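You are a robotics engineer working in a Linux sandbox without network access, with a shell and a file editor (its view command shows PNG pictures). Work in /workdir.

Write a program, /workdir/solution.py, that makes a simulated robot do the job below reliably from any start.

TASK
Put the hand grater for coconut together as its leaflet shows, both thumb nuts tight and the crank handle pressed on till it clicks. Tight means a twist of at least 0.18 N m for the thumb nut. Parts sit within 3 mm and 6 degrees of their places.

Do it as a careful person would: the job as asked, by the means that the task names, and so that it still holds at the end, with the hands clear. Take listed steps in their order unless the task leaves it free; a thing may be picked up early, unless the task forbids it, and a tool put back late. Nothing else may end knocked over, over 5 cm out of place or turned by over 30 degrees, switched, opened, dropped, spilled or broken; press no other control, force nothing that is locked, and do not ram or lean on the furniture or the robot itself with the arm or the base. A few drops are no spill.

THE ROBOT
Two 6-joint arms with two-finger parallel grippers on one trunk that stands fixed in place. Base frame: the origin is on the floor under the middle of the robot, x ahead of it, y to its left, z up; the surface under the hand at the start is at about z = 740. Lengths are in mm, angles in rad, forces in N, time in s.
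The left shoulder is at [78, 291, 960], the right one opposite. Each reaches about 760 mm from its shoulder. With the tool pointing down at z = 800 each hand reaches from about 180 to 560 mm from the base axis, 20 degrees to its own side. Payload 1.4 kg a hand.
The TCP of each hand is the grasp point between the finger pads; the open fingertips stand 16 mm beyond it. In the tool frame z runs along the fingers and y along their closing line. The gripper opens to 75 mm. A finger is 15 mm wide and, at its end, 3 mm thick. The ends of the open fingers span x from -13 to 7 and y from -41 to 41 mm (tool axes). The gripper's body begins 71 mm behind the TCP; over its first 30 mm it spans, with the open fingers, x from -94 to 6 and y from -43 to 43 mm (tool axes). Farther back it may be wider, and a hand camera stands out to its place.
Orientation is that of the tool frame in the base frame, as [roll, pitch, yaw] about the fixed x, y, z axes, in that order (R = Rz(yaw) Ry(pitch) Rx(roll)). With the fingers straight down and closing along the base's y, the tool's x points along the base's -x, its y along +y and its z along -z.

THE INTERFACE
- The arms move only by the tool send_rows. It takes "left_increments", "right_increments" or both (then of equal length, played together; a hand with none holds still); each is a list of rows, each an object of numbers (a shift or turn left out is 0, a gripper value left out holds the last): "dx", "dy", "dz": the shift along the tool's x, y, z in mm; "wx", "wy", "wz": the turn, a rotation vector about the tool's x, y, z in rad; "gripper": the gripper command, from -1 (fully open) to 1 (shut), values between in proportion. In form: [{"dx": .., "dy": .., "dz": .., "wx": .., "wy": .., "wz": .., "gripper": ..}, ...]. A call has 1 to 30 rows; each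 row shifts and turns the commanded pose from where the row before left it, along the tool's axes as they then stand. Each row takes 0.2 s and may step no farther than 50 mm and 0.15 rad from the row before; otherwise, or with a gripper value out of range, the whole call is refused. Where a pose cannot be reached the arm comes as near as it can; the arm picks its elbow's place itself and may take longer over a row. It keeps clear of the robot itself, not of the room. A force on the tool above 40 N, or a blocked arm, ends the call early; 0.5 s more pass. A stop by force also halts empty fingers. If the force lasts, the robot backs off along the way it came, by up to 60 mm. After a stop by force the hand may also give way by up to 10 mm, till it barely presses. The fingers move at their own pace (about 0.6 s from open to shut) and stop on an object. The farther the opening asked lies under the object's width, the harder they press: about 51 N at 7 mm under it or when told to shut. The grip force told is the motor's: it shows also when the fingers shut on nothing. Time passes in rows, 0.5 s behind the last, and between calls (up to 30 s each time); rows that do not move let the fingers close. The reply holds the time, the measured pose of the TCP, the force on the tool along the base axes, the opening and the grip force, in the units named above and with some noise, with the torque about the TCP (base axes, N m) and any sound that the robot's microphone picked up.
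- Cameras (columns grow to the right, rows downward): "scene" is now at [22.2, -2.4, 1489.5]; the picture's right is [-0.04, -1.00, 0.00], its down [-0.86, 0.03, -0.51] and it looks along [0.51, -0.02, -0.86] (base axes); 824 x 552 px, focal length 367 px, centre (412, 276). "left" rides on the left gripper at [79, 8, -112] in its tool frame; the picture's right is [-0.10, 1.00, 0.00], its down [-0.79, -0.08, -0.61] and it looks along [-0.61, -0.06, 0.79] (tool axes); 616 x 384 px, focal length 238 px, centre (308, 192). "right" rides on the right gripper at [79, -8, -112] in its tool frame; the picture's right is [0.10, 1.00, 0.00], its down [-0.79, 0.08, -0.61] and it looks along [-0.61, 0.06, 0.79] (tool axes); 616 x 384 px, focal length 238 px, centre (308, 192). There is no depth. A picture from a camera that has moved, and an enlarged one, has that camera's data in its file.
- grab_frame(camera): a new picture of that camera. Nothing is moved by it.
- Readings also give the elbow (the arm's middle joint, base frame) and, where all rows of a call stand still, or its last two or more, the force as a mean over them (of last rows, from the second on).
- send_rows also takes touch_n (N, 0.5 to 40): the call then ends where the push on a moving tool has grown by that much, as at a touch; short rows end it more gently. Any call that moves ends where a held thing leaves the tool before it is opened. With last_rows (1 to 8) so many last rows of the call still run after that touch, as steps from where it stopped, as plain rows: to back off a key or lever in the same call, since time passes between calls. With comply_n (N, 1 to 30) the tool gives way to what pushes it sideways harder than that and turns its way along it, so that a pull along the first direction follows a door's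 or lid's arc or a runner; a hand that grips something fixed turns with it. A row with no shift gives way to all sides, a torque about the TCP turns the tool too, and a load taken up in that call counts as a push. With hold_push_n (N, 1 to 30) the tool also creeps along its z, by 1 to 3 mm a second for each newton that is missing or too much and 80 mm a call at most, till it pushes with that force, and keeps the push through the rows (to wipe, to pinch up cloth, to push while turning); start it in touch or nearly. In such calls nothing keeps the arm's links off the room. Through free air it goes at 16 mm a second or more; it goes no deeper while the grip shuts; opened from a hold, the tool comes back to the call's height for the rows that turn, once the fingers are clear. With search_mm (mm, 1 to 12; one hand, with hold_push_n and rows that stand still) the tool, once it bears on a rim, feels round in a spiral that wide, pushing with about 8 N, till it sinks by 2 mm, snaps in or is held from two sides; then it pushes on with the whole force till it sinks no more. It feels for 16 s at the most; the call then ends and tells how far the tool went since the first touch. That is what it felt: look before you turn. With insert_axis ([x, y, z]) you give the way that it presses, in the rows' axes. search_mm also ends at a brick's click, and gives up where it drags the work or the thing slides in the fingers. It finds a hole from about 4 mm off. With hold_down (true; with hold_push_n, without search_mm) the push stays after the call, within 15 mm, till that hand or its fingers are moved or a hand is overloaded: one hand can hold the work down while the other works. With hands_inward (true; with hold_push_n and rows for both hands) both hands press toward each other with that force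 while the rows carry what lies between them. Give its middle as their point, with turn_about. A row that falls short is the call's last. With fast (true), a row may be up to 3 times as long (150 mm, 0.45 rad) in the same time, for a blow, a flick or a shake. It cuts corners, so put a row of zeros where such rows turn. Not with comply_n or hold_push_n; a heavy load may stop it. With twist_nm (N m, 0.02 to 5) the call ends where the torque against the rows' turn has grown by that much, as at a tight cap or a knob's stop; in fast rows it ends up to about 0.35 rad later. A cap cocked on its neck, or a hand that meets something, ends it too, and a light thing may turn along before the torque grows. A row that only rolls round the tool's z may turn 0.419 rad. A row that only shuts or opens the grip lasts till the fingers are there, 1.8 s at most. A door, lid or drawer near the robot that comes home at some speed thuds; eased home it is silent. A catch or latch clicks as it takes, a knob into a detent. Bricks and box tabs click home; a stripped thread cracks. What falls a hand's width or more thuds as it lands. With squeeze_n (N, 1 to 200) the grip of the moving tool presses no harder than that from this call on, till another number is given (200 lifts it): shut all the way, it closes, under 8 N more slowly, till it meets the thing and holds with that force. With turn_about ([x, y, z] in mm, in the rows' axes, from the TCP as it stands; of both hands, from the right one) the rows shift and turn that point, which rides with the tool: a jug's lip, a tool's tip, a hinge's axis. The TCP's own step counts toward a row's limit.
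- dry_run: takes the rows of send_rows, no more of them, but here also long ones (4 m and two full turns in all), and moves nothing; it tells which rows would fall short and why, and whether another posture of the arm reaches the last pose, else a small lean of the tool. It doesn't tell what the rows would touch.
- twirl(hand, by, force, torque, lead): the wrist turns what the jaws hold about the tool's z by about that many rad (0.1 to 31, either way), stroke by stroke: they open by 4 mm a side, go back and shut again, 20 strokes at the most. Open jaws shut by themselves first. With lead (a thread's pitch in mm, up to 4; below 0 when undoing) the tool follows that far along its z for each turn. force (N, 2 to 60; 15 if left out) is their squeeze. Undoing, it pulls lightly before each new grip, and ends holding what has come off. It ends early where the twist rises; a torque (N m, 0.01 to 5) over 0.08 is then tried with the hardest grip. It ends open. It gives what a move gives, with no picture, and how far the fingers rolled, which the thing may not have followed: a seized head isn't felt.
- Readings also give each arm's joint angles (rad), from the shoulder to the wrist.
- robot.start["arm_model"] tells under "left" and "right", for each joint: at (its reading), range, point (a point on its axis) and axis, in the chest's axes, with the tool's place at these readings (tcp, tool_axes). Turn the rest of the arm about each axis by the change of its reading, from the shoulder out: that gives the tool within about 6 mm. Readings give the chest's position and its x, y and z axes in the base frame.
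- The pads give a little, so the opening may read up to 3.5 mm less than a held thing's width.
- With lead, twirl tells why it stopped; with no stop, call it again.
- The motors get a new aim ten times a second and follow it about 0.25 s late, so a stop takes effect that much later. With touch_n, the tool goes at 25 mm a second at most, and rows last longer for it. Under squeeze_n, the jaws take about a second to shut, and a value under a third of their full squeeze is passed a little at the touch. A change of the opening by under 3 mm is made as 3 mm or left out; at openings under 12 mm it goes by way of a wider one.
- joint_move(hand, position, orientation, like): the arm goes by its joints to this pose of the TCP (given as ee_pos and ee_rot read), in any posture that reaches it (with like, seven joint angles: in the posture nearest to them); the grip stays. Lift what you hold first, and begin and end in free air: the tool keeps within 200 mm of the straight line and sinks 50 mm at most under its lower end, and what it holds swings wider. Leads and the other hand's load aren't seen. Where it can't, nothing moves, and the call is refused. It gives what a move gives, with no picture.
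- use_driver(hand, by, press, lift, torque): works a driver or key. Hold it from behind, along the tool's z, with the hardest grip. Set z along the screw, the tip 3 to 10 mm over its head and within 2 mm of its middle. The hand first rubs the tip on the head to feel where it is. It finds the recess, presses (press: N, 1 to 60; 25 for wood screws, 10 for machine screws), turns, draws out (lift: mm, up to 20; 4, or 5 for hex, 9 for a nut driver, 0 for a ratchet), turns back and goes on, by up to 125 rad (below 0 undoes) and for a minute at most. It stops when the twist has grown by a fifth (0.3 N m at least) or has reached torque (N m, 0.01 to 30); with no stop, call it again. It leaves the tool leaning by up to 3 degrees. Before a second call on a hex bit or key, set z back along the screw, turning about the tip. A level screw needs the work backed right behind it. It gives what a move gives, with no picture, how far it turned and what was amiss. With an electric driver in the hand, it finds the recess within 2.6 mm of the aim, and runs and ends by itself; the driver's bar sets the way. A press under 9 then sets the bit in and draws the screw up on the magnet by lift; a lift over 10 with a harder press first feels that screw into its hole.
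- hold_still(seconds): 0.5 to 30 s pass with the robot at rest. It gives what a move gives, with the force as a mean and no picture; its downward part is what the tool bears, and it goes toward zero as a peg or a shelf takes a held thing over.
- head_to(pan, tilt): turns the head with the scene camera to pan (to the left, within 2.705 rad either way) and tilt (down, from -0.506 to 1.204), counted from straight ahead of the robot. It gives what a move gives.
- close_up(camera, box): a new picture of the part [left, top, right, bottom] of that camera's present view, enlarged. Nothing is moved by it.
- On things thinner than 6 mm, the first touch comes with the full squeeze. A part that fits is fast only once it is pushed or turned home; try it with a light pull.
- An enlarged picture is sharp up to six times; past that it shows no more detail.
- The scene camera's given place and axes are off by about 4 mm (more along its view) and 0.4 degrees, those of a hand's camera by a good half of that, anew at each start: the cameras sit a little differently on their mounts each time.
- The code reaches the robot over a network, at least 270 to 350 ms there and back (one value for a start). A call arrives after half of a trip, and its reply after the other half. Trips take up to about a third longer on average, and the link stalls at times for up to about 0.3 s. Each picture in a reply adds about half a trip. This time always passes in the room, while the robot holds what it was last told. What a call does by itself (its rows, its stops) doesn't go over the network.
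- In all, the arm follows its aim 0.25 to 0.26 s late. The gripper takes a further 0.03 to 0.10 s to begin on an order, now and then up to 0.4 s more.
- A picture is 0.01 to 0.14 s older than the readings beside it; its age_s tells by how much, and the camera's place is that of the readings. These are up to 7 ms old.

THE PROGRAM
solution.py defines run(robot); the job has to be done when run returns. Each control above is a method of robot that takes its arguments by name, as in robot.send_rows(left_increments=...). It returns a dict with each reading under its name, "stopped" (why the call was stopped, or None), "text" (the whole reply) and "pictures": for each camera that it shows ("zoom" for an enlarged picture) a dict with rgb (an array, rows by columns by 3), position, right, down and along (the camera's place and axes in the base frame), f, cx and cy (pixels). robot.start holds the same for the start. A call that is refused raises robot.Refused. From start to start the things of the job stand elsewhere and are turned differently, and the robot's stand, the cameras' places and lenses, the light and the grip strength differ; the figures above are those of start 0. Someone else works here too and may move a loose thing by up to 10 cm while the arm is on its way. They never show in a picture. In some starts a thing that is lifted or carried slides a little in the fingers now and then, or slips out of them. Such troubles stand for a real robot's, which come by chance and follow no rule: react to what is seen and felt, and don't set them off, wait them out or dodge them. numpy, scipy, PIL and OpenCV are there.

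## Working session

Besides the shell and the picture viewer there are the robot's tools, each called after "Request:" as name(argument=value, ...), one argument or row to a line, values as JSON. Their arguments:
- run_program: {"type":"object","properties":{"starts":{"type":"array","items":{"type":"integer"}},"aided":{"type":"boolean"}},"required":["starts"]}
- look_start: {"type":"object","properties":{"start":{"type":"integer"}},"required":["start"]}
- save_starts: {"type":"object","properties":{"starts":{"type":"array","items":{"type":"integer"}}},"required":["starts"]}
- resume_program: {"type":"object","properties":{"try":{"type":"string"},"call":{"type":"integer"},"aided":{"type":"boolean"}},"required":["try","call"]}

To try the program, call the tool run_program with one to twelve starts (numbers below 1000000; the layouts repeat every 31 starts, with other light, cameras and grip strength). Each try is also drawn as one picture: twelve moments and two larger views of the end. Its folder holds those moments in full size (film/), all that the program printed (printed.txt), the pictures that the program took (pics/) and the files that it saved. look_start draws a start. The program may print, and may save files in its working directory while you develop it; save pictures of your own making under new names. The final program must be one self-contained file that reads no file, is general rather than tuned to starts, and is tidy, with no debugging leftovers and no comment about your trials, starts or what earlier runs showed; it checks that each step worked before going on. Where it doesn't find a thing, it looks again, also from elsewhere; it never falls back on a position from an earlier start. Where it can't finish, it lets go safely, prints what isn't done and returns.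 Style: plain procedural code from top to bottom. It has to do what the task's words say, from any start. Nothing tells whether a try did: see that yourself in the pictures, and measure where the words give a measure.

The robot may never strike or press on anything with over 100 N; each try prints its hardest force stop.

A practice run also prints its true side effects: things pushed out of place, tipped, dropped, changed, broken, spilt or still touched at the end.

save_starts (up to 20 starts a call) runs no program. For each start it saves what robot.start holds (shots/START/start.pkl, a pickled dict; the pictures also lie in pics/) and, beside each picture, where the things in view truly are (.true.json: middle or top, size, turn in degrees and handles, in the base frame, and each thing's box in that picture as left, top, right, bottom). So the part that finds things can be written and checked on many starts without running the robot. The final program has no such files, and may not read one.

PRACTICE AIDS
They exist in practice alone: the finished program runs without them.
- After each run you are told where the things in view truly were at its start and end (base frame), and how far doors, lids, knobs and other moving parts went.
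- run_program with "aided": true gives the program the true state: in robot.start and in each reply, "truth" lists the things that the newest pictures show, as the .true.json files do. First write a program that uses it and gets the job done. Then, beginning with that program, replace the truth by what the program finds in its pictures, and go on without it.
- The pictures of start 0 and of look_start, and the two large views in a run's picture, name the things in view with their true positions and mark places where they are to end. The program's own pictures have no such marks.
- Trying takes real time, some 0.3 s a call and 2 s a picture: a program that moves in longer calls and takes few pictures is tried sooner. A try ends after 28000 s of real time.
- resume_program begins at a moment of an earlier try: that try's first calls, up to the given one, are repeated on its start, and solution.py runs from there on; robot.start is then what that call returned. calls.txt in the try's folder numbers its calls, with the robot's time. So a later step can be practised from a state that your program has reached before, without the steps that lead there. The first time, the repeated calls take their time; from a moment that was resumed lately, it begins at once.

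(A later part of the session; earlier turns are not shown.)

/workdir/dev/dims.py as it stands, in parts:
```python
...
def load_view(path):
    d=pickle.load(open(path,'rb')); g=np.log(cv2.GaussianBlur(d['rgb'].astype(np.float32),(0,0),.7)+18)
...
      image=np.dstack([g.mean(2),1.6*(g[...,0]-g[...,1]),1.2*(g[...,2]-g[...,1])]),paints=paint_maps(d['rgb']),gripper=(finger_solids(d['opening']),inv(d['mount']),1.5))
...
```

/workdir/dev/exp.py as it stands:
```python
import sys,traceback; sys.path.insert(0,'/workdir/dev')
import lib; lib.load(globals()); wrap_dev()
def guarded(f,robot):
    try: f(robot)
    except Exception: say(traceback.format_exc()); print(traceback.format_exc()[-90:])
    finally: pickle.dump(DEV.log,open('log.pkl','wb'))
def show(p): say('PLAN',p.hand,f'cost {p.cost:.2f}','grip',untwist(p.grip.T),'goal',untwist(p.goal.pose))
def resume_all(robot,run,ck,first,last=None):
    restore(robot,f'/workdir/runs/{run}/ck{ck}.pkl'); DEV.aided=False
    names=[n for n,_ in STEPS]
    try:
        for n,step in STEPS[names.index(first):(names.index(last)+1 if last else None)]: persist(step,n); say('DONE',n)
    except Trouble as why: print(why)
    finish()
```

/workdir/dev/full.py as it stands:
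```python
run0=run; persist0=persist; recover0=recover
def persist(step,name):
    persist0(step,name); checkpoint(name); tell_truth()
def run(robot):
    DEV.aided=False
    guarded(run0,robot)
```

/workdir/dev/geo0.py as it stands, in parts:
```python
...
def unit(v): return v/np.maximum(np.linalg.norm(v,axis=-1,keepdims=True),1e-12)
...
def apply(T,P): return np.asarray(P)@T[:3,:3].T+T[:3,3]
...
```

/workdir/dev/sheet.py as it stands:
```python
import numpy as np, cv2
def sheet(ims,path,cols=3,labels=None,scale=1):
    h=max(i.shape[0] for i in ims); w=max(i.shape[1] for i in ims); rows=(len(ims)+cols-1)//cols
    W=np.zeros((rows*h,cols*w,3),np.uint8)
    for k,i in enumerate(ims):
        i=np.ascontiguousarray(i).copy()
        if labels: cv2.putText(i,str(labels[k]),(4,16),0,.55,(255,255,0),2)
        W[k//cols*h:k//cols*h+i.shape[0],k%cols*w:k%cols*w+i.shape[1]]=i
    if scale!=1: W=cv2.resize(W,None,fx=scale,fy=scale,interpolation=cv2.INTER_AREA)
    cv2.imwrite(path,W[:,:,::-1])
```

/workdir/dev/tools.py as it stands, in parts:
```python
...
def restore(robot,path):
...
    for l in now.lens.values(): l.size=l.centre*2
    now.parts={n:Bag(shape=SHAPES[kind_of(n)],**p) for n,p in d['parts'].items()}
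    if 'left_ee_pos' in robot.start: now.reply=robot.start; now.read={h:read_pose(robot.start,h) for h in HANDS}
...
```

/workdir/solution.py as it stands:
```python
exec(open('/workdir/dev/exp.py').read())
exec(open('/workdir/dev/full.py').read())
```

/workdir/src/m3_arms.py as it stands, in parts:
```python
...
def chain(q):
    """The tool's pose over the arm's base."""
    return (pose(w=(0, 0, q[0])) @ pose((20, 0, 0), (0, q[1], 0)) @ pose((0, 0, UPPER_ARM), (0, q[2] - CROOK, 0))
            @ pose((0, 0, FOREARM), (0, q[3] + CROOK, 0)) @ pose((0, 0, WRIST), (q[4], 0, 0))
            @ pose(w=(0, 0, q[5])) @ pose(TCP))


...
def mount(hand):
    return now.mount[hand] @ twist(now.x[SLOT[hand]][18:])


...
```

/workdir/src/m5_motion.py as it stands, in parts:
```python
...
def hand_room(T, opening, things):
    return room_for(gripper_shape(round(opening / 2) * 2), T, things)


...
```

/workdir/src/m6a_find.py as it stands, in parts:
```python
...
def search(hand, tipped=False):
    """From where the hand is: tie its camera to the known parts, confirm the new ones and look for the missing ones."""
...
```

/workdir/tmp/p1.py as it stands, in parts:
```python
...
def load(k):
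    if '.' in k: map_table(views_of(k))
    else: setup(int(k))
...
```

View /workdir/runs/049_start70/film/08_192s.png

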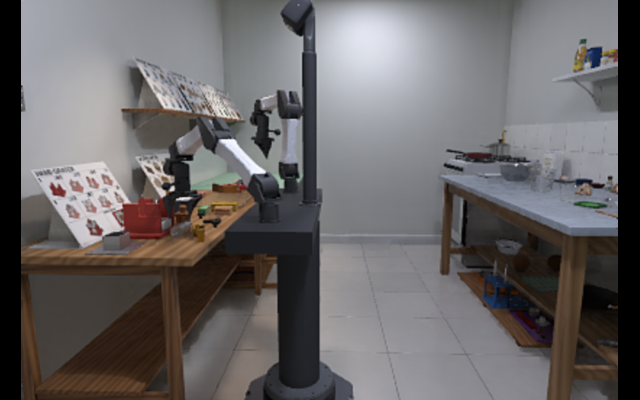

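```bash
cd /workdir; cat dev/dims.py | head -40; cat > tmp/c1.py <<'E'
exec(open('/workdir/dev/dims.py').read())
import sys
run=glob.glob('/workdir/runs/049_start70')[0]
L={e['n']:e for e in pickle.load(open(run+'/log.pkl','rb'))}
for n in (107,109,111,113,127,129,131):
    v=load_view(f'{run}/ov/{n:04d}.pkl')
    print(n,[k for k in vars(v)])
    F=v.parts['frame'][1]
    rep=L[n-1]['reply']; f=np.array(rep['left_ft_force']); m=np.array(rep['left_torque'])*1000
    T=v.tool if hasattr(v,'tool') else None
    if T is None:
        st=pickle.load(open(run+'/ck101.pkl','rb'))
        restore(Bag(start={}),run+'/ck101.pkl'); T=v.C@inv(mount('left'))
    r0=np.cross(f,m)/(f@f)
    print('w',rep['left_gripper_width'],'room',hand_room(T,70,[(SHAPES['frame'],F)]))
    for t in (-20,-10,0,10,20):
        p=T[:3,3]+r0+unit(f)*t
        print('   tool',np.round(apply(inv(T),p)),'frame',np.round(apply(inv(F),p)))
    print('  studs in tool',np.round(apply(inv(T)@F,np.array([(60,55,144.),(-60,-55,144),(68,68,128),(-68,68,128),(68,-68,128),(-68,-68,128)]))).tolist())
E
python tmp/c1.py
```

```text
"""refit part dimensions on saved views (ov/*.pkl)"""
import sys; sys.path.insert(0,'/workdir/dev'); import lib; lib.load(globals())
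import glob
def load_view(path):
    d=pickle.load(open(path,'rb')); g=np.log(cv2.GaussianBlur(d['rgb'].astype(np.float32),(0,0),.7)+18)
    return Bag(size=np.array(d['rgb'].shape[1::-1]),hand=d['hand'],rgb=d['rgb'],f=d['f'],centre=d['centre'],edges=None,C=d['C'],parts=d['parts'],good=d['good'],path=path,opening=d['opening'],mount=d['mount'],
      image=np.dstack([g.mean(2),1.6*(g[...,0]-g[...,1]),1.2*(g[...,2]-g[...,1])]),paints=paint_maps(d['rgb']),gripper=(finger_solids(d['opening']),inv(d['mount']),1.5))
def covers(v,name): return [v.gripper]+[(SHAPES[kind_of(n)].solids,inv(v.C)@T,1.) for n,(on,T) in v.parts.items() if n!=name]
def fit_dims(views,name,make,par,steps,rounds=2,doubt=np.diag(np.r_[[1.5]*3,[.01]*3]**2),width=1.):
    Ts=[inv(v.C)@v.parts[name][1] for v in views]; cov=[covers(v,name) for v in views]
    def score(par):
        b=shape(make(**par)); tot=cnt=0
        for v,T,c in zip(views,Ts,cov):
            p=edge_points(v,b,T,c)
            if len(p.u)<12: continue
            o,s=edges_near(v,p,3); tot+=(s*np.exp(-.5*(o/width)**2)).max(1).sum(); cnt+=len(o)
        return tot/cnt
    for r in range(rounds):
        b=shape(make(**par))
        for i,v in enumerate(views):
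            f=refine(v,b,Ts[i],Ts[i],doubt,cov[i])
            if f: Ts[i]=f.T
        for k,vals in steps.items():
            sc=[score({**par,k:par[k]+d}) for d in vals]; print(k,[f'{par[k]+d:.1f}:{s:.3f}' for d,s in zip(vals,sc)],flush=True); par[k]+=vals[int(np.argmax(sc))]
    return par,Ts
def small(v,s):
    if s>=1: return v
    rgb=cv2.resize(v.rgb,None,fx=s,fy=s,interpolation=cv2.INTER_AREA); g=np.log(cv2.GaussianBlur(rgb.astype(np.float32),(0,0),.7)+18)
    return Bag(**{**vars(v),'rgb':rgb,'f':v.f*s,'centre':(v.centre+.5)*s-.5,'edges':None,'paints':paint_maps(rgb),'image':np.dstack([g.mean(2),1.6*(g[...,0]-g[...,1]),1.2*(g[...,2]-g[...,1])])})
107 ['size', 'hand', 'rgb', 'f', 'centre', 'edges', 'C', 'parts', 'good', 'path', 'opening', 'mount', 'image', 'paints', 'gripper']
w 70.1 room 1.540262521356908
   tool [-85.  65. -20.] frame [-60.  61. 103.]
   tool [-82.  63. -30.] frame [-56.  63. 113.]
   tool [-79.  61. -39.] frame [-53.  65. 122.]
   tool [-75.  60. -48.] frame [-50.  67. 131.]
   tool [-72.  58. -58.] frame [-47.  69. 140.]
  studs in tool [[34.0, 72.0, -62.0], [-86.0, 181.0, -59.0], [42.0, 59.0, -46.0], [-94.0, 58.0, -45.0], [42.0, 195.0, -43.0], [-94.0, 194.0, -43.0]]
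109 ['size', 'hand', 'rgb', 'f', 'centre', 'edges', 'C', 'parts', 'good', 'path', 'opening', 'mount', 'image', 'paints', 'gripper']
w 69.8 room 1.4371663640073393
   tool [-75.  63. -58.] frame [-49.  63. 141.]
   tool [-70.  59. -66.] frame [-45.  68. 148.]
   tool [-66.  54. -73.] frame [-40.  73. 156.]
   tool [-61.  50. -81.] frame [-36.  77. 163.]
   tool [-57.  45. -88.] frame [-31.  82. 171.]
  studs in tool [[34.0, 73.0, -62.0], [-87.0, 181.0, -59.0], [42.0, 59.0, -46.0], [-94.0, 58.0, -45.0], [41.0, 195.0, -43.0], [-95.0, 194.0, -42.0]]
111 ['size', 'hand', 'rgb', 'f', 'centre', 'edges', 'C', 'parts', 'good', 'path', 'opening', 'mount', 'image', 'paints', 'gripper']
w 69.8 room 1.4100906454921187
   tool [-88.  62. -36.] frame [-62.  64. 119.]
   tool [-84.  59. -45.] frame [-59.  67. 128.]
   tool [-80.  56. -54.] frame [-55.  70. 136.]
   tool [-76.  53. -62.] frame [-51.  73. 145.]
   tool [-72.  51. -71.] frame [-47.  76. 154.]
  studs in tool [[34.0, 72.0, -61.0], [-86.0, 181.0, -59.0], [43.0, 59.0, -46.0], [-93.0, 58.0, -45.0], [41.0, 195.0, -43.0], [-95.0, 194.0, -43.0]]
113 ['size', 'hand', 'rgb', 'f', 'centre', 'edges', 'C', 'parts', 'good', 'path', 'opening', 'mount', 'image', 'paints', 'gripper']
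w 69.8 room 1.3071171547692302
   tool [-81.  63. -43.] frame [-55.  62. 126.]
   tool [-77.  60. -52.] frame [-51.  66. 134.]
   tool [-72.  56. -60.] frame [-47.  70. 142.]
   tool [-68.  52. -68.] frame [-43.  74. 151.]
   tool [-64.  49. -77.] frame [-39.  78. 159.]
  studs in tool [[34.0, 72.0, -62.0], [-86.0, 181.0, -59.0], [43.0, 59.0, -46.0], [-93.0, 58.0, -45.0], [41.0, 195.0, -43.0], [-95.0, 194.0, -43.0]]
127 ['size', 'hand', 'rgb', 'f', 'centre', 'edges', 'C', 'parts', 'good', 'path', 'opening', 'mount', 'image', 'paints', 'gripper']
w 68.5 room -0.38524714562650786
   tool [ -4.  81. -38.] frame [ 71.  44. 114.]
   tool [ -7.  75. -45.] frame [ 71.  50. 122.]
   tool [-10.  69. -52.] frame [ 72.  56. 130.]
   tool [-14.  63. -59.] frame [ 73.  62. 138.]
   tool [-17.  57. -67.] frame [ 73.  68. 146.]
  studs in tool [[-28.0, 70.0, -58.0], [-132.0, 180.0, 1.0], [-13.0, 57.0, -48.0], [-130.0, 57.0, 20.0], [-14.0, 193.0, -50.0], [-131.0, 193.0, 18.0]]
129 ['size', 'hand', 'rgb', 'f', 'centre', 'edges', 'C', 'parts', 'good', 'path', 'opening', 'mount', 'image', 'paints', 'gripper']
w 68.5 room -0.6554110479075987
   tool [ -7.  69. -42.] frame [ 70.  55. 119.]
   tool [ -8.  62. -48.] frame [ 72.  62. 126.]
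   tool [-10.  55. -55.] frame [ 73.  69. 133.]
   tool [-12.  48. -62.] frame [ 75.  76. 140.]
   tool [-14.  41. -69.] frame [ 77.  83. 147.]
  studs in tool [[-28.0, 69.0, -59.0], [-134.0, 178.0, -2.0], [-13.0, 57.0, -48.0], [-131.0, 56.0, 19.0], [-15.0, 193.0, -51.0], [-133.0, 192.0, 16.0]]
131 ['size', 'hand', 'rgb', 'f', 'centre', 'edges', 'C', 'parts', 'good', 'path', 'opening', 'mount', 'image', 'paints', 'gripper']
w 68.2 room -0.6943528474054119
   tool [ -7.  62. -31.] frame [ 64.  63. 110.]
   tool [ -8.  55. -38.] frame [ 67.  70. 117.]
   tool [ -9.  48. -45.] frame [ 69.  77. 124.]
   tool [-11.  41. -52.] frame [ 72.  83. 131.]
   tool [-12.  34. -59.] frame [ 74.  90. 138.]
  studs in tool [[-28.0, 69.0, -59.0], [-134.0, 179.0, -2.0], [-13.0, 57.0, -48.0], [-131.0, 57.0, 19.0], [-15.0, 193.0, -52.0], [-133.0, 193.0, 16.0]]
```

```bash
cd /workdir; cat > tmp/f1.py <<'E'
import re,glob,numpy as np,collections
np.set_printoptions(precision=2,suppress=True,linewidth=200)
D=collections.defaultdict(list)
for f in sorted(glob.glob('runs/04[3-9]_start*/dbg.txt')):
    last=None;part=None
    for l in open(f):
        m=re.search(r'send_rows.* F \[(.*?)\] M \[(.*?)\] w (\S+)',l)
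        if m: last=(np.array(m[1].split(),float),np.array(m[2].split(),float))
        m=re.search(r'\] (PLAN|MOVE) (\w+)',l)
        if m: part=m[2]
        m=re.search(r'^\[(\d+)\|.*\] (reach|line up) ',l)
        if m and last: D[('empty' if m[2]=='reach' else part)].append((*last[0],*last[1],f[5:-8]+':'+m[1]))
for k,v in D.items():
    A=np.array([x[:6] for x in v]); h=np.hypot(A[:,0],A[:,1]); M=np.linalg.norm(A[:,3:],axis=1)
    print(k,len(A),'Fh',np.percentile(h,[50,90,97,99,100]),'Fz',np.percentile(A[:,2],[0,1,10,50,90,99,100]),'M',np.percentile(M,[50,90,97,99,100]))
    bad=np.argsort(-np.maximum(h,A[:,2]-np.median(A[:,2])))[:14]
    print('    ',[(v[i][6],round(h[i],1),A[i,2],round(M[i],2)) for i in bad if max(h[i],A[i,2]-np.median(A[:,2]))>2.5])
E
python tmp/f1.py | sed 's/np.float64//g'
```

```text
empty 649 Fh [ 0.73  1.6   2.65  4.13 10.41] Fz [-1.6 -1.3 -0.7  0.   0.6  2.7 11. ] M [0.03 0.05 0.07 0.27 1.46]
     [('049_start70:113', (7.5), (11.0), (1.46)), ('049_start70:131', (10.4), (10.2), (0.97)), ('049_start70:111', (5.6), (9.9), (1.27)), ('049_start70:129', (7.1), (6.9), (0.78)), ('043_start6:292', (6.1), (0.4), (0.05)), ('049_start70:109', (5.2), (5.8), (0.88)), ('049_start70:127', (3.3), (4.5), (0.49)), ('048_start33:181', (4.2), (-1.0), (0.03)), ('049_start64:396', (4.0), (0.4), (0.04)), ('049_start69:338', (4.0), (0.4), (0.07)), ('049_start70:107', (1.6), (3.9), (0.46)), ('045_start46:359', (3.8), (0.2), (0.03)), ('043_start15:289', (3.5), (0.3), (0.06)), ('048_start33:278', (3.2), (0.1), (0.05))]
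pan 81 Fh [0.85 1.98 2.38 2.69 3.  ] Fz [-1.8  -1.72 -1.3  -0.8  -0.1   0.5   0.5 ] M [0.04 0.07 0.08 0.08 0.09]
     [('045_start17:104', (3.0), (-1.0), (0.05)), ('044_start7:168', (2.6), (-0.7), (0.02))]
block 168 Fh [1.02 2.76 4.2  5.37 5.64] Fz [-3.   -2.63 -2.1  -1.3  -0.5  -0.2   0.2 ] M [0.04 0.06 0.08 0.08 0.09]
     [('044_start2:268', (5.6), (-3.0), (0.07)), ('048_start48:228', (5.5), (-1.0), (0.02)), ('044_start2:270', (5.3), (-0.5), (0.05)), ('044_start2:274', (4.8), (-2.6), (0.08)), ('048_start33:288', (4.3), (-0.9), (0.04)), ('045_start37:197', (4.2), (-2.1), (0.05)), ('043_start8:121', (3.9), (-2.0), (0.06)), ('045_start34:139', (3.7), (-2.4), (0.05)), ('048_start36:226', (3.6), (-2.7), (0.02)), ('044_start13:207', (3.5), (-1.3), (0.04)), ('044_start19:255', (3.4), (-1.1), (0.04)), ('045_start33:230', (3.3), (-2.4), (0.03)), ('045_start31:237', (3.2), (-1.7), (0.02)), ('047_start31:264', (3.0), (-0.7), (0.04))]
roller 96 Fh [1.02 2.44 3.63 4.77 5.37] Fz [-4.8  -4.61 -3.9  -3.1  -2.4  -2.28 -1.9 ] M [0.03 0.06 0.07 0.07 0.08]
     [('044_start13:268', (5.4), (-4.0), (0.01)), ('043_start6:222', (4.7), (-4.8), (0.03)), ('045_start31:263', (4.4), (-4.4), (0.07)), ('045_start34:339', (3.5), (-3.5), (0.03)), ('043_start11:228', (3.2), (-3.6), (0.03)), ('048_start45:179', (3.0), (-3.5), (0.03)), ('048_start40:186', (2.9), (-2.5), (0.02)), ('045_start34:341', (2.7), (-3.1), (0.01))]
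hopper 90 Fh [0.85 1.8  2.91 3.19 3.58] Fz [-2.9  -2.9  -2.51 -1.75 -1.   -0.5  -0.5 ] M [0.04 0.05 0.06 0.06 0.06]
     [('043_start15:330', (3.6), (-2.5), (0.05)), ('044_start13:297', (3.1), (-0.6), (0.04)), ('044_start4:274', (3.0), (-1.1), (0.03)), ('044_start19:351', (2.9), (-2.3), (0.04)), ('044_start13:301', (2.6), (-2.6), (0.02))]
nut 181 Fh [0.98 2.25 3.7  4.2  5.1 ] Fz [-1.9  -1.52 -1.1  -0.3   0.5   1.02  1.5 ] M [0.03 0.05 0.07 0.07 0.08]
     [('045_start7:432', (5.1), (-0.5), (0.05)), ('044_start13:326', (4.2), (-1.1), (0.04)), ('044_start18:377', (4.2), (-1.5), (0.01)), ('048_start48:399', (4.0), (0.1), (0.05)), ('048_start44:396', (3.8), (-1.1), (0.04)), ('045_start34:501', (3.7), (-1.2), (0.06)), ('049_start74:469', (3.7), (-1.4), (0.03)), ('045_start31:334', (3.6), (-1.0), (0.06)), ('048_start36:344', (3.6), (-0.6), (0.05)), ('043_start11:329', (3.4), (-0.5), (0.06)), ('045_start31:330', (3.3), (-0.9), (0.02)), ('043_start11:327', (3.3), (-1.4), (0.05)), ('048_start36:427', (3.1), (-0.9), (0.05)), ('048_start36:423', (2.9), (-0.6), (0.07))]
crank 103 Fh [0.72 1.81 2.71 2.84 3.  ] Fz [-1.4  -1.4  -1.2  -0.5   0.18  0.89  0.9 ] M [0.03 0.06 0.07 0.07 0.1 ]
     [('049_start49:465', (3.0), (-0.2), (0.05)), ('044_start13:512', (2.8), (-1.3), (0.04)), ('044_start18:471', (2.8), (-0.5), (0.03)), ('044_start2:584', (2.7), (-1.2), (0.03))]
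pusher 75 Fh [0.86 1.89 2.93 3.48 4.53] Fz [-3.1  -2.8  -2.2  -1.1  -0.24  0.7   1.  ] M [0.03 0.05 0.07 0.07 0.07]
     [('045_start7:634', (4.5), (-3.1), (0.03)), ('045_start37:627', (3.1), (1.0), (0.07)), ('045_start37:633', (3.0), (-1.9), (0.04)), ('044_start16:502', (2.8), (-2.7), (0.05))]
```

```bash
cd /workdir; sed -n 1,200p dev/lib.py | head -30; grep -n "def restore" -A14 dev/tools.py; cat > tmp/f2.py <<'E'
import sys,glob; sys.path.insert(0,'/workdir/dev'); import lib; lib.load(globals())
A=[]
for f in sorted(glob.glob('runs/04[3-9]_start*/ck*.pkl')):
    try: restore(Bag(start={}),f)
    except Exception as e: print(f,e); continue
    for h in HANDS:
        s=now.sag[h]
        if s.by.any():
            A.append((*(s.by/DEG),*(chain(s.at+s.by)[:3,3]-chain(s.at)[:3,3]),f+h))
B=np.array([a[:9] for a in A])
print(np.round(np.percentile(B,[0,1,10,50,90,99,100],axis=0),2))
for i in np.argsort(-norm(B[:,6:],axis=1))[:12]: print(A[i][9],np.round(B[i],1))
E
python tmp/f2.py
```

```text
"""dev loader: exec the modules into the caller's globals"""
import glob,sys,pickle,json,time
sys.path.insert(0,'/workdir/dev')
def source(upto='z'):
    return [(f,open(f).read()) for f in sorted(glob.glob('/workdir/src/m*.py')) if f.split('/')[-1][:len(upto)]<=upto]
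def load(g,upto='z'):
    for f,s in source(upto): exec(compile(s,f,'exec'),g)
    exec(compile(open('/workdir/dev/tools.py').read(),'/workdir/dev/tools.py','exec'),g)
59:def restore(robot,path):
60-    d,DEV.n=pickle.load(open(path,'rb')); now.picked_at={}; now.bare_sag={}; now.daring=now.lenience=0.; now.pan_is_home=False; vars(now).update(d); now.robot=robot
61-    for l in now.lens.values(): l.size=l.centre*2
62-    now.parts={n:Bag(shape=SHAPES[kind_of(n)],**p) for n,p in d['parts'].items()}
63-    if 'left_ee_pos' in robot.start: now.reply=robot.start; now.read={h:read_pose(robot.start,h) for h in HANDS}
64-def from_truth(things):
65-    for n,T in truth_poses(things).items(): note(n,'table',T,flat_spread(T,1,.015) if n not in('crank','roller') else spread(2,.05))
66-def rel(n,on='frame'):
67-    d=untwist(inv(where(on))@where(n)); return np.r_[d[:3],d[3:]/DEG]
68-def err(h,T):
69-    S=tool(h); return np.r_[S[:3,3]-T[:3,3],rotvec(S[:3,:3]@T[:3,:3].T)/DEG]
70-
71-def ground_from_truth(things,keep=False):
72-    g=now.ground if keep else np.full(CELLS,TABLE); X,Y=np.meshgrid(*[CORNER[i]+CELL*(np.arange(CELLS[i])+.5) for i in (0,1)],indexing='ij')
73-    for t in things:
[[ -5.4  -12.55  -6.03  -3.28  -1.52  -3.46 -12.09 -63.23 -17.31]
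 [ -0.56  -0.79  -1.87  -0.84  -1.16  -1.    -6.14  -3.6   -6.14]
 [ -0.24  -0.31  -0.53  -0.36  -0.24  -0.56  -1.94  -1.57  -1.89]
 [ -0.     0.04  -0.01   0.06  -0.02  -0.09  -0.29   0.    -0.36]
 [  0.22   0.41   0.45   0.55   0.19   0.21   1.03   1.58   1.37]
 [  0.53   1.31   1.21   1.32   0.5    0.98   3.15   7.21   3.62]
 [  0.73   2.46   6.23   9.4    4.93   2.71   9.24  11.88  95.79]]
runs/049_start70/ck137.pklleft [ -0.2 -12.5  -1.3   9.4   0.3  -1.6   7.8  -6.9  95.8]
runs/049_start63/ck294.pklleft [ -5.4  -4.7  -6.    5.9   4.9   1.6 -10.7 -63.2  57. ]
runs/045_start8/ck355.pklright [ -0.1   1.3   1.2   0.6   0.2  -0.4 -11.5  -3.6 -17.3]
runs/045_start8/ck293.pklright [ -0.1   1.3   1.2   0.6   0.2  -0.4 -11.5  -3.6 -17.3]
runs/045_start8/ck539.pklright [  0.1   0.9   0.5   1.6   0.2   0.  -12.1  -1.9 -10.1]
runs/045_start8/ck463.pklright [  0.2   0.8   0.9   1.1  -0.2   0.  -12.   -3.   -6.4]
runs/045_start8/ck634.pklright [  0.    1.9  -0.7   1.8  -0.4  -0.   -6.9  -0.6 -12. ]
runs/049_start69/ck624.pklright [ 0.7  0.9 -1.4  0.9 -1.   0.9 -0.2 11.9 -3.2]
runs/045_start8/ck606.pklright [ 0.   1.4 -0.2  1.6 -0.3  0.1 -9.1 -2.5 -7.3]
runs/048_start36/ck402.pklright [-0.3  1.2 -1.9 -0.3  0.8  2.7  9.2  6.8 -2.3]
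runs/048_start36/ck327.pklright [-0.3  1.2 -1.9 -0.3  0.8  2.7  9.2  6.8 -2.3]
runs/048_start36/ck297.pklright [-0.3  1.2 -1.9 -0.3  0.8  2.7  9.2  6.8 -2.3]
```

```bash
cd /workdir; grep -n "travel(\|approach(\|hover(" src/*.py | cut -c1-150; for s in 65 74 75; do echo == $s; grep "TRUTH\|pan after\|pan before\|TROUBLE\|TOW" runs/049_start$s/dbg.txt | cut -c1-130; done
```

```text
src/m5_motion.py:188:def travel(hand, goal, opening=None):
src/m5_motion.py:198:def approach(hand, T, opening=None):
src/m5_motion.py:200:    travel(hand, T, opening)
src/m5_motion.py:204:def hover(hand, T, opening=None):
src/m5_motion.py:208:        travel(hand, high, opening)
src/m6a_find.py:253:    travel(hand, T, None if held_by(hand) else 0)
src/m7_handle.py:11:        travel(hand, goal)
src/m7_handle.py:27:    if hover(hand, ahead(max(AHEAD, mouth + 10)), grip.opening):
src/m7_handle.py:30:    approach(hand, ahead(max(AHEAD, mouth + 10)), grip.opening)
src/m7_handle.py:85:    approach(hand, aim(hand, goal, goal.above))
src/m7_handle.py:221:            travel(hand, T)
src/m7_handle.py:237:    approach(hand, aim(hand, goal, goal.above))
src/m8_steps.py:92:    approach(plan.hand, backed(tip(), 50), 0)
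src/m8_steps.py:213:    approach(hand, backed(at(plan.first), 25), plan.grip.opening)
src/m9_run.py:6:    approach(hand, shifted(now.picked_at[hand], UP * 35))
== 65
[73|86] TRUTH frame [599.0, -131.0, 812.0] 79.0
[109|154] pan before [-1.75 47.87 20.8   2.85  0.16  0.56]
[120|178] pan after [-0.03 -1.18 17.63 -0.13  0.01  0.28]
[121|180] TRUTH frame [599.0, -131.0, 812.0] 79.0 | pan [-0.79 -1.17 36.  ] y1 t0
[121|180] TRUTH frame [599.0, -131.0, 812.0] 79.0 | pan [-0.79 -1.17 36.  ] y1 t0
[147|225] TRUTH frame [599.0, -131.0, 812.0] 79.0 | pan [-0.79 -1.17 36.  ] y1 t0 | block [-61.19   0.33 104.  ] y-179 t0
[194|304] TRUTH frame [599.0, -131.0, 812.0] 79.0 | pan [-0.79 -1.17 36.  ] y1 t0 | block [-61.19   0.33 104.  ] y-179 t0 | block 
[194|304] TOW right [-105.  -60.    0.] ['roller', 'crank', 'nut 2'] [-60.    51.   110.27   1.58   1.58  -0.91] 1.4 587.919540020
[215|340] TOW right [-105.  -60.    0.] ['crank', 'nut 2'] [-60.    51.   110.27   1.58   1.58  -0.91] 1.4 587.9524023031215 476.6
[236|378] TOW right [-105.  -60.    0.] ['nut 2'] [-60.    51.   110.27   1.58   1.58  -0.91] 1.4 588.2907910814956 476.9562381485
[257|417] TOW right [-105.  -60.    0.] [] [-60.    51.   110.27   1.58   1.58  -0.91] 1.4 588.2020499192371 476.8661147967999
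[282|460] pan before [ 1.47 -1.56 17.97  0.04  0.01  0.33]
[291|478] pan after [-0.43 -0.7  18.05  0.04 -0.04  0.94]
[292|480] TRUTH frame [498.0, -188.0, 812.0] 81.0 | pan [-1.51 -3.28 36.  ] y0 t0 | block [-58.69  -0.18 104.  ] y-180 t0 | block 
[320|530] TRUTH frame [498.0, -188.0, 812.0] 81.0 | pan [-1.51 -3.28 36.  ] y0 t0 | block [-59.84   0.65 104.  ] y-181 t0 | block 
[374|635] TRUTH frame [498.0, -188.0, 812.0] 81.0 | pan [-1.51 -3.28 36.  ] y0 t0 | block [-59.84   0.65 104.  ] y-181 t0 | block 
[453|891] TRUTH frame [498.0, -188.0, 812.0] 81.0 | pan [-1.51 -3.28 36.  ] y0 t0 | block [-59.84   0.65 104.  ] y-181 t0 | block 
[561|1184] TRUTH frame [498.0, -188.0, 812.0] 81.0 | pan [-1.51 -3.28 36.  ] y0 t0 | block [-59.84   0.65 104.  ] y-181 t0 | block
[613|1281] TRUTH frame [498.0, -188.0, 812.0] 81.0 | pan [-1.51 -3.28 36.  ] y0 t0 | block [-59.68  -0.34 104.  ] y-180 t0 | block
[617|1287] TROUBLE pusher the right camera does not find the pusher 
[659|1352] TRUTH frame [498.0, -188.0, 812.0] 81.0 | pan [-1.51 -3.28 36.  ] y0 t0 | block [-59.68  -0.34 104.  ] y-180 t0 | block
== 74
[77|104] TRUTH frame [573.0, 410.0, 812.0] -90.0
[111|171] pan before [ 0.67 30.64 20.93  2.25 -0.03  1.26]
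[124|197] pan after [-1.56 -2.93 17.89 -0.28  0.    0.76]
[125|200] TROUBLE pan the pan is not in the middle 
[132|210] pan before [-1.69 -2.94 17.7  -0.48  0.08  0.73]
[149|243] pan after [-1.15 -2.89 17.71 -0.51 -0.11  0.73]
[150|246] TROUBLE pan the pan is not in the middle 
[157|255] pan before [-1.18 -3.12 17.5  -0.5  -0.04  0.62]
[168|277] pan after [-0.66 -0.69 17.89 -0.04 -0.03  0.69]
[169|279] TRUTH frame [573.0, 410.0, 812.0] -90.0 | pan [ 1.  1. 36.] y1 t0
[169|279] TRUTH frame [573.0, 410.0, 812.0] -90.0 | pan [ 1.  1. 36.] y1 t0
[195|325] TRUTH frame [573.0, 410.0, 812.0] -90.0 | pan [ 1.  1. 36.] y1 t0 | block [ 60.   0. 104.] y-1 t0
[205|344] TROUBLE block 2 the left arm stopped: stopped in row 3 (left hand): the held thing left the tool; the commanded pose is 
[253|424] TRUTH frame [573.0, 410.0, 812.0] -90.0 | pan [ 1.  1. 36.] y1 t0 | block [ 60.   0. 104.] y-1 t0 | block [-60.   0. 104
[253|424] TOW left [-90. -15.   0.] ['roller'] [-60.    51.29 110.47   1.7    1.7   -0.79] 2.1 566.4204130491796 475.4018719668852
[274|460] TOW left [-90. -15.   0.] [] [-60.    51.29 110.47   1.7    1.7   -0.79] 2.1 566.3757484613568 475.35552212375495
[297|499] pan before [ 0.29 -1.17 18.01  0.15 -0.07  1.9 ]
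[297|499] pan after [ 0.29 -1.17 18.01  0.15 -0.07  1.9 ]
[298|502] TRUTH frame [494.0, 389.0, 812.0] -94.0 | pan [-0.14  2.   36.  ] y0 t0 | block [ 60.13   0.2  104.  ] y0 t0 | block [-5
[345|587] TRUTH frame [494.0, 389.0, 812.0] -94.0 | pan [-0.14  2.   36.  ] y0 t0 | block [ 60.13   0.2  104.  ] y0 t0 | block [-5
[371|632] TRUTH frame [494.0, 389.0, 812.0] -94.0 | pan [-0.14  2.   36.  ] y0 t0 | block [ 60.13   0.2  104.  ] y0 t0 | block [-5
[453|903] TRUTH frame [494.0, 389.0, 812.0] -94.0 | pan [-0.14  2.   36.  ] y0 t0 | block [ 60.13   0.2  104.  ] y0 t0 | block [-5
[551|1204] TRUTH frame [494.0, 389.0, 812.0] -94.0 | pan [-0.14  2.   36.  ] y0 t0 | block [ 60.13   0.2  104.  ] y0 t0 | block [-
[578|1251] TRUTH frame [494.0, 389.0, 812.0] -94.0 | pan [-0.14  2.   36.  ] y0 t0 | block [ 60.13   0.2  104.  ] y0 t0 | block [-
[606|1300] TRUTH frame [494.0, 389.0, 812.0] -94.0 | pan [-0.14  2.   36.  ] y0 t0 | block [ 60.13   0.2  104.  ] y0 t0 | block [-
== 75
[54|76] TRUTH frame [546.0, -24.0, 812.0] -91.0
[96|162] pan before [ 4.02 34.15 21.15  1.69 -0.07  0.43]
[107|185] pan after [ 0.4   0.39 17.87 -0.05  0.01  0.09]
[108|188] TRUTH frame [546.0, -24.0, 812.0] -91.0 | pan [ 0.02 -1.   36.  ] y0 t0
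[108|188] TRUTH frame [546.0, -24.0, 812.0] -91.0 | pan [ 0.02 -1.   36.  ] y0 t0
[134|238] TRUTH frame [546.0, -24.0, 812.0] -91.0 | pan [ 0.02 -1.   36.  ] y0 t0 | block [ 60.03  -0.95 104.  ] y1 t0
[163|297] TRUTH frame [546.0, -24.0, 812.0] -91.0 | pan [ 0.02 -1.   36.  ] y0 t0 | block [ 60.03  -0.95 104.  ] y1 t0 | block [-5
[163|297] TOW right [-120.    0.    0.] ['roller'] [-60.    51.   110.27   1.58   1.58  -0.91] 1.7 581.8961968334786 472.165772644
[184|338] TOW right [-120.    0.    0.] [] [-60.    51.   110.27   1.58   1.58  -0.91] 1.7 582.0530647094216 472.344034121858
[210|386] pan before [ 0.77 -0.63 17.93 -0.03  0.   -0.27]
[210|386] pan after [ 0.77 -0.63 17.93 -0.03  0.   -0.27]
[211|388] TRUTH frame [443.0, -40.0, 812.0] -98.0 | pan [-1.27  1.84 36.  ] y-1 t0 | block [ 58.55   0.15 104.  ] y0 t0 | block [-
[245|460] TRUTH frame [443.0, -40.0, 812.0] -98.0 | pan [-1.27  1.84 36.  ] y-1 t0 | block [ 60.53   0.43 104.  ] y0 t0 | block [-
[276|517] TRUTH frame [443.0, -40.0, 812.0] -98.0 | pan [-1.27  1.84 36.  ] y-1 t0 | block [ 60.53   0.43 104.  ] y0 t0 | block [-
[354|777] TRUTH frame [443.0, -40.0, 812.0] -98.0 | pan [-1.27  1.84 36.  ] y-1 t0 | block [ 60.53   0.43 104.  ] y0 t0 | block [-
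[453|1073] TRUTH frame [443.0, -40.0, 812.0] -98.0 | pan [-1.27  1.84 36.  ] y-1 t0 | block [ 60.53   0.43 104.  ] y0 t0 | block [
[478|1120] TRUTH frame [443.0, -40.0, 812.0] -98.0 | pan [-1.27  1.84 36.  ] y-1 t0 | block [ 60.53   0.43 104.  ] y0 t0 | block [
[482|1126] TROUBLE pusher the right camera does not find the pusher 
[529|1212] TRUTH frame [443.0, -40.0, 812.0] -98.0 | pan [-1.27  1.84 36.  ] y-1 t0 | block [ 60.53   0.43 104.  ] y0 t0 | block [
```

```bash
cd /workdir; cat dev/tools.py | sed -n 1,140p; cat dev/build.py
```

```text
import pickle,json,time,os
from sheet import sheet
np.set_printoptions(precision=2,suppress=True,linewidth=200)
TRUE_NAMES={'grater frame':'frame','catch pan':'pan','bearing block':'block','pinned roller':'roller','feed hopper':'hopper','wooden pusher':'pusher','crank handle':'crank','thumb nut':'nut'}
def truth_poses(things):
    out={};cnt={}
    for t in things:
        k=TRUE_NAMES.get(t['name'])
        if not k or 'centre' not in t: continue
        n=k
        if k in('block','nut'): cnt[k]=cnt.get(k,0)+1; n=f'{k} {cnt[k]}'
        x,y,z=t['centre']; a=t['yaw']*DEG
        if k=='roller': T=pose((x,y,763),(0,0,a+np.pi/2))@pose((-15,0,0))
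        elif k=='crank': T=pose((x,y,753.5),(0,0,a-np.pi/2))@pose(w=(88*DEG,0,0))@pose((-34.5,0,27))
        else: T=pose((x,y,740),(0,0,a))
        out[n]=T
    return out
def overlay(view,names=None,scale=1,poses=None):
    im=cv2.resize(view.rgb,None,fx=scale,fy=scale,interpolation=cv2.INTER_CUBIC).copy()
    for n in names or now.parts:
        T=poses[n] if poses else inv(camera(view.hand))@where(n)
        p=edge_points(view,SHAPES[kind_of(n)],T,covers_in(view,n),spacing=3/scale)
        for x,y in (p.u+.5)*scale-.5: im[int(round(y)),int(round(x))]=(0,255,255)
    return im

def say(*a):
    open('dbg.txt','a').write(f"[{DEV.n}|{now.reply.get('time',0) if hasattr(now,'reply') else 0:.0f}] "+' '.join(str(x) for x in a)+'\n')
DEV=Bag(n=0,log=[],views=0,aided=True)
def brief(r,h):
    return f"pos {np.array(r[h+'_ee_pos'])} F {np.array(r[h+'_ft_force'])} M {np.array(r[h+'_torque'])} w {r[h+'_gripper_width']} g {r[h+'_grasp_force']}"
def wrap_dev():
    g=globals(); call0=g['call']; look0=g['look']
    def call_(name,**a):
        try: r=call0(name,**a)
        except Trouble as e: say('REFUSED',e); raise
        finally: DEV.n+=1
        hs=[h for h in HANDS if h+'_increments' in a or a.get('hand')==h]
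        if name not in('grab_frame','close_up'):
            extra=[l for l in r['text'].split('\n') if not any(l.startswith(k) for k in ('left_','right_','time','chest','head'))]
            say(name,{k:(len(v) if k.endswith('increments') else v) for k,v in a.items()},*[brief(r,h) for h in hs if h+'_ee_pos' in r],'STOP '+r['stopped'] if r.get('stopped') else '',*extra)
        if r.get('truth') and DEV.aided and hasattr(now,'ground'): ground_from_truth(r['truth'],True)
        DEV.log.append(dict(n=DEV.n,name=name,args=a,reply={k:v for k,v in r.items() if k!='pictures'}))
        return r
    def look_(hand,*names,**k):
        C0=tool(hand); t=time.time(); ok=look0(hand,*names,**k); d=gap(C0,tool(hand))
        say(f'look {hand} {names} ok={bool(ok)} f={now.view.f:.0f} {time.time()-t:.1f}s corr {d[0]:.1f}mm {d[1]/DEG:.2f}deg',*[f"{n[:3]}{n[-1] if ' ' in n else ''} {len(f.points.u)}/{f.quality*100:.0f}/{f.painted*100:.0f}/{f.surprise:.1f}"+('' if f.good else '!') for n,f in now.fits.items() if f])
        keep_view(now.view)
        return ok
    g['call']=call_; g['look']=look_
def keep_view(v):
    os.makedirs('ov',exist_ok=True); cv2.imwrite(f'ov/{DEV.n:04d}.jpg',overlay(v)[...,::-1],[1,90])
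    pickle.dump(dict(hand=v.hand,rgb=v.rgb,f=v.f,centre=v.centre,read=now.read[v.hand],opening=opening_of(v.hand),C=camera(v.hand),mount=mount(v.hand),parts={n:(p.on,where(n)) for n,p in now.parts.items()},
        good={n:bool(f and f.good) for n,f in getattr(now,'fits',{}).items()}),open(f'ov/{DEV.n:04d}.pkl','wb'))
def checkpoint(tag=''):
    d={k:v for k,v in vars(now).items() if k not in('robot','view','fits','reply')}
    d['parts']={n:{k:v for k,v in vars(p).items() if k!='shape'} for n,p in now.parts.items()}
    d['reply']={k:v for k,v in now.reply.items() if k not in('pictures',)}
    pickle.dump((d,DEV.n),open(f'ck{DEV.n}.pkl','wb')); say('CHECKPOINT',DEV.n,tag)
def restore(robot,path):
    d,DEV.n=pickle.load(open(path,'rb')); now.picked_at={}; now.bare_sag={}; now.daring=now.lenience=0.; now.pan_is_home=False; vars(now).update(d); now.robot=robot
    for l in now.lens.values(): l.size=l.centre*2
    now.parts={n:Bag(shape=SHAPES[kind_of(n)],**p) for n,p in d['parts'].items()}
    if 'left_ee_pos' in robot.start: now.reply=robot.start; now.read={h:read_pose(robot.start,h) for h in HANDS}
def from_truth(things):
    for n,T in truth_poses(things).items(): note(n,'table',T,flat_spread(T,1,.015) if n not in('crank','roller') else spread(2,.05))
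def rel(n,on='frame'):
    d=untwist(inv(where(on))@where(n)); return np.r_[d[:3],d[3:]/DEG]
def err(h,T):
    S=tool(h); return np.r_[S[:3,3]-T[:3,3],rotvec(S[:3,:3]@T[:3,:3].T)/DEG]

def ground_from_truth(things,keep=False):
    g=now.ground if keep else np.full(CELLS,TABLE); X,Y=np.meshgrid(*[CORNER[i]+CELL*(np.arange(CELLS[i])+.5) for i in (0,1)],indexing='ij')
    for t in things:
        if t['name'] in TRUE_NAMES or 'size' not in t or 'centre' not in t or t['foot_top_z'][0]<700: continue
        a=t['yaw']*DEG; dx,dy=X-t['centre'][0],Y-t['centre'][1]; u,v=dx*np.cos(a)+dy*np.sin(a),-dx*np.sin(a)+dy*np.cos(a)
        m=(np.abs(u)<t['size'][0]/2+10)&(np.abs(v)<t['size'][1]/2+10); g[m]=np.maximum(g[m],t['foot_top_z'][1])
    now.ground=g
    if not keep: crude_table()
def aided_begin(robot):
    begin(robot); things=robot.start['truth']; from_truth(things); ground_from_truth(things)
def tell_truth():
    for e in DEV.log[::-1]:
        if e['reply'].get('truth'):
            th=e['reply']['truth']; F=[t for t in th if t['name']=='grater frame']
            if not F: continue
            F=F[0]; S=inv(pose((*F['centre'][:2],740),(0,0,F['yaw']*DEG)))
            say('TRUTH frame',F['centre'],F['yaw'],*[f"| {TRUE_NAMES[t['name']]} {apply(S,t['centre'])} y{t['yaw']-F['yaw']:.0f} t{t['tilt']}" for t in th if t['name'] in TRUE_NAMES and 'centre' in t and t is not F and norm(apply(S,t['centre'])[:2])<150 and t['centre'][2]>768]); return
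def crude_table():
    now.table=np.zeros(CELLS,np.uint8); P=np.concatenate([apply(where(n),p.shape.corners) for n,p in now.parts.items()]+[[[240,-700,0],[700,-700,0]]])
    cv2.fillConvexPoly(now.table,cv2.convexHull(np.int32((P[:,1::-1]-CORNER[::-1])/CELL)),1); now.table=now.table>0
def level(T): return np.r_[T[:2, 3], np.arctan2(T[1, 0], T[0, 0])]
def truth_of(name,zmin=800):
    for e in DEV.log[::-1]:
        th=e['reply'].get('truth') or []
        for t in th:
            if t['name']==name and t['centre'][2]>zmin: return t['centre'],t['yaw'],t['tilt']
def sounds(): return [l for l in now.reply['text'].split('\n') if not any(l.startswith(k) for k in ('left_','right_','time','chest','head','left joints','right joints'))]
"""python dev/build.py dev  -> solution.py execs the sources with logging;  python dev/build.py -> tidy single file"""
import sys,glob,re,ast
if sys.argv[1:]==['dev']:
    open('/workdir/solution.py','w').write("exec(open('/workdir/dev/exp.py').read())\nexec(open('/workdir/dev/full.py').read())\n"); sys.exit()
src='\n\n\n'.join(open(f).read().strip('\n') for f in sorted(glob.glob('/workdir/src/m*.py')))+'\n'
lines=src.split('\n'); drop=set()
def is_say(n): return isinstance(n,ast.Expr) and isinstance(n.value,ast.Call) and getattr(n.value.func,'id','')=='say'
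for n in ast.walk(ast.parse(src)):
    if is_say(n) or isinstance(n,ast.If) and not n.orelse and all(map(is_say,n.body)): drop|=set(range(n.lineno-1,n.end_lineno))
out='\n'.join(l for i,l in enumerate(lines) if i not in drop); ast.parse(out); assert 'say(' not in out
open(sys.argv[1] if sys.argv[1:] else '/workdir/solution.py','w').write(out); print(len(out.split('\n')),'lines')
```

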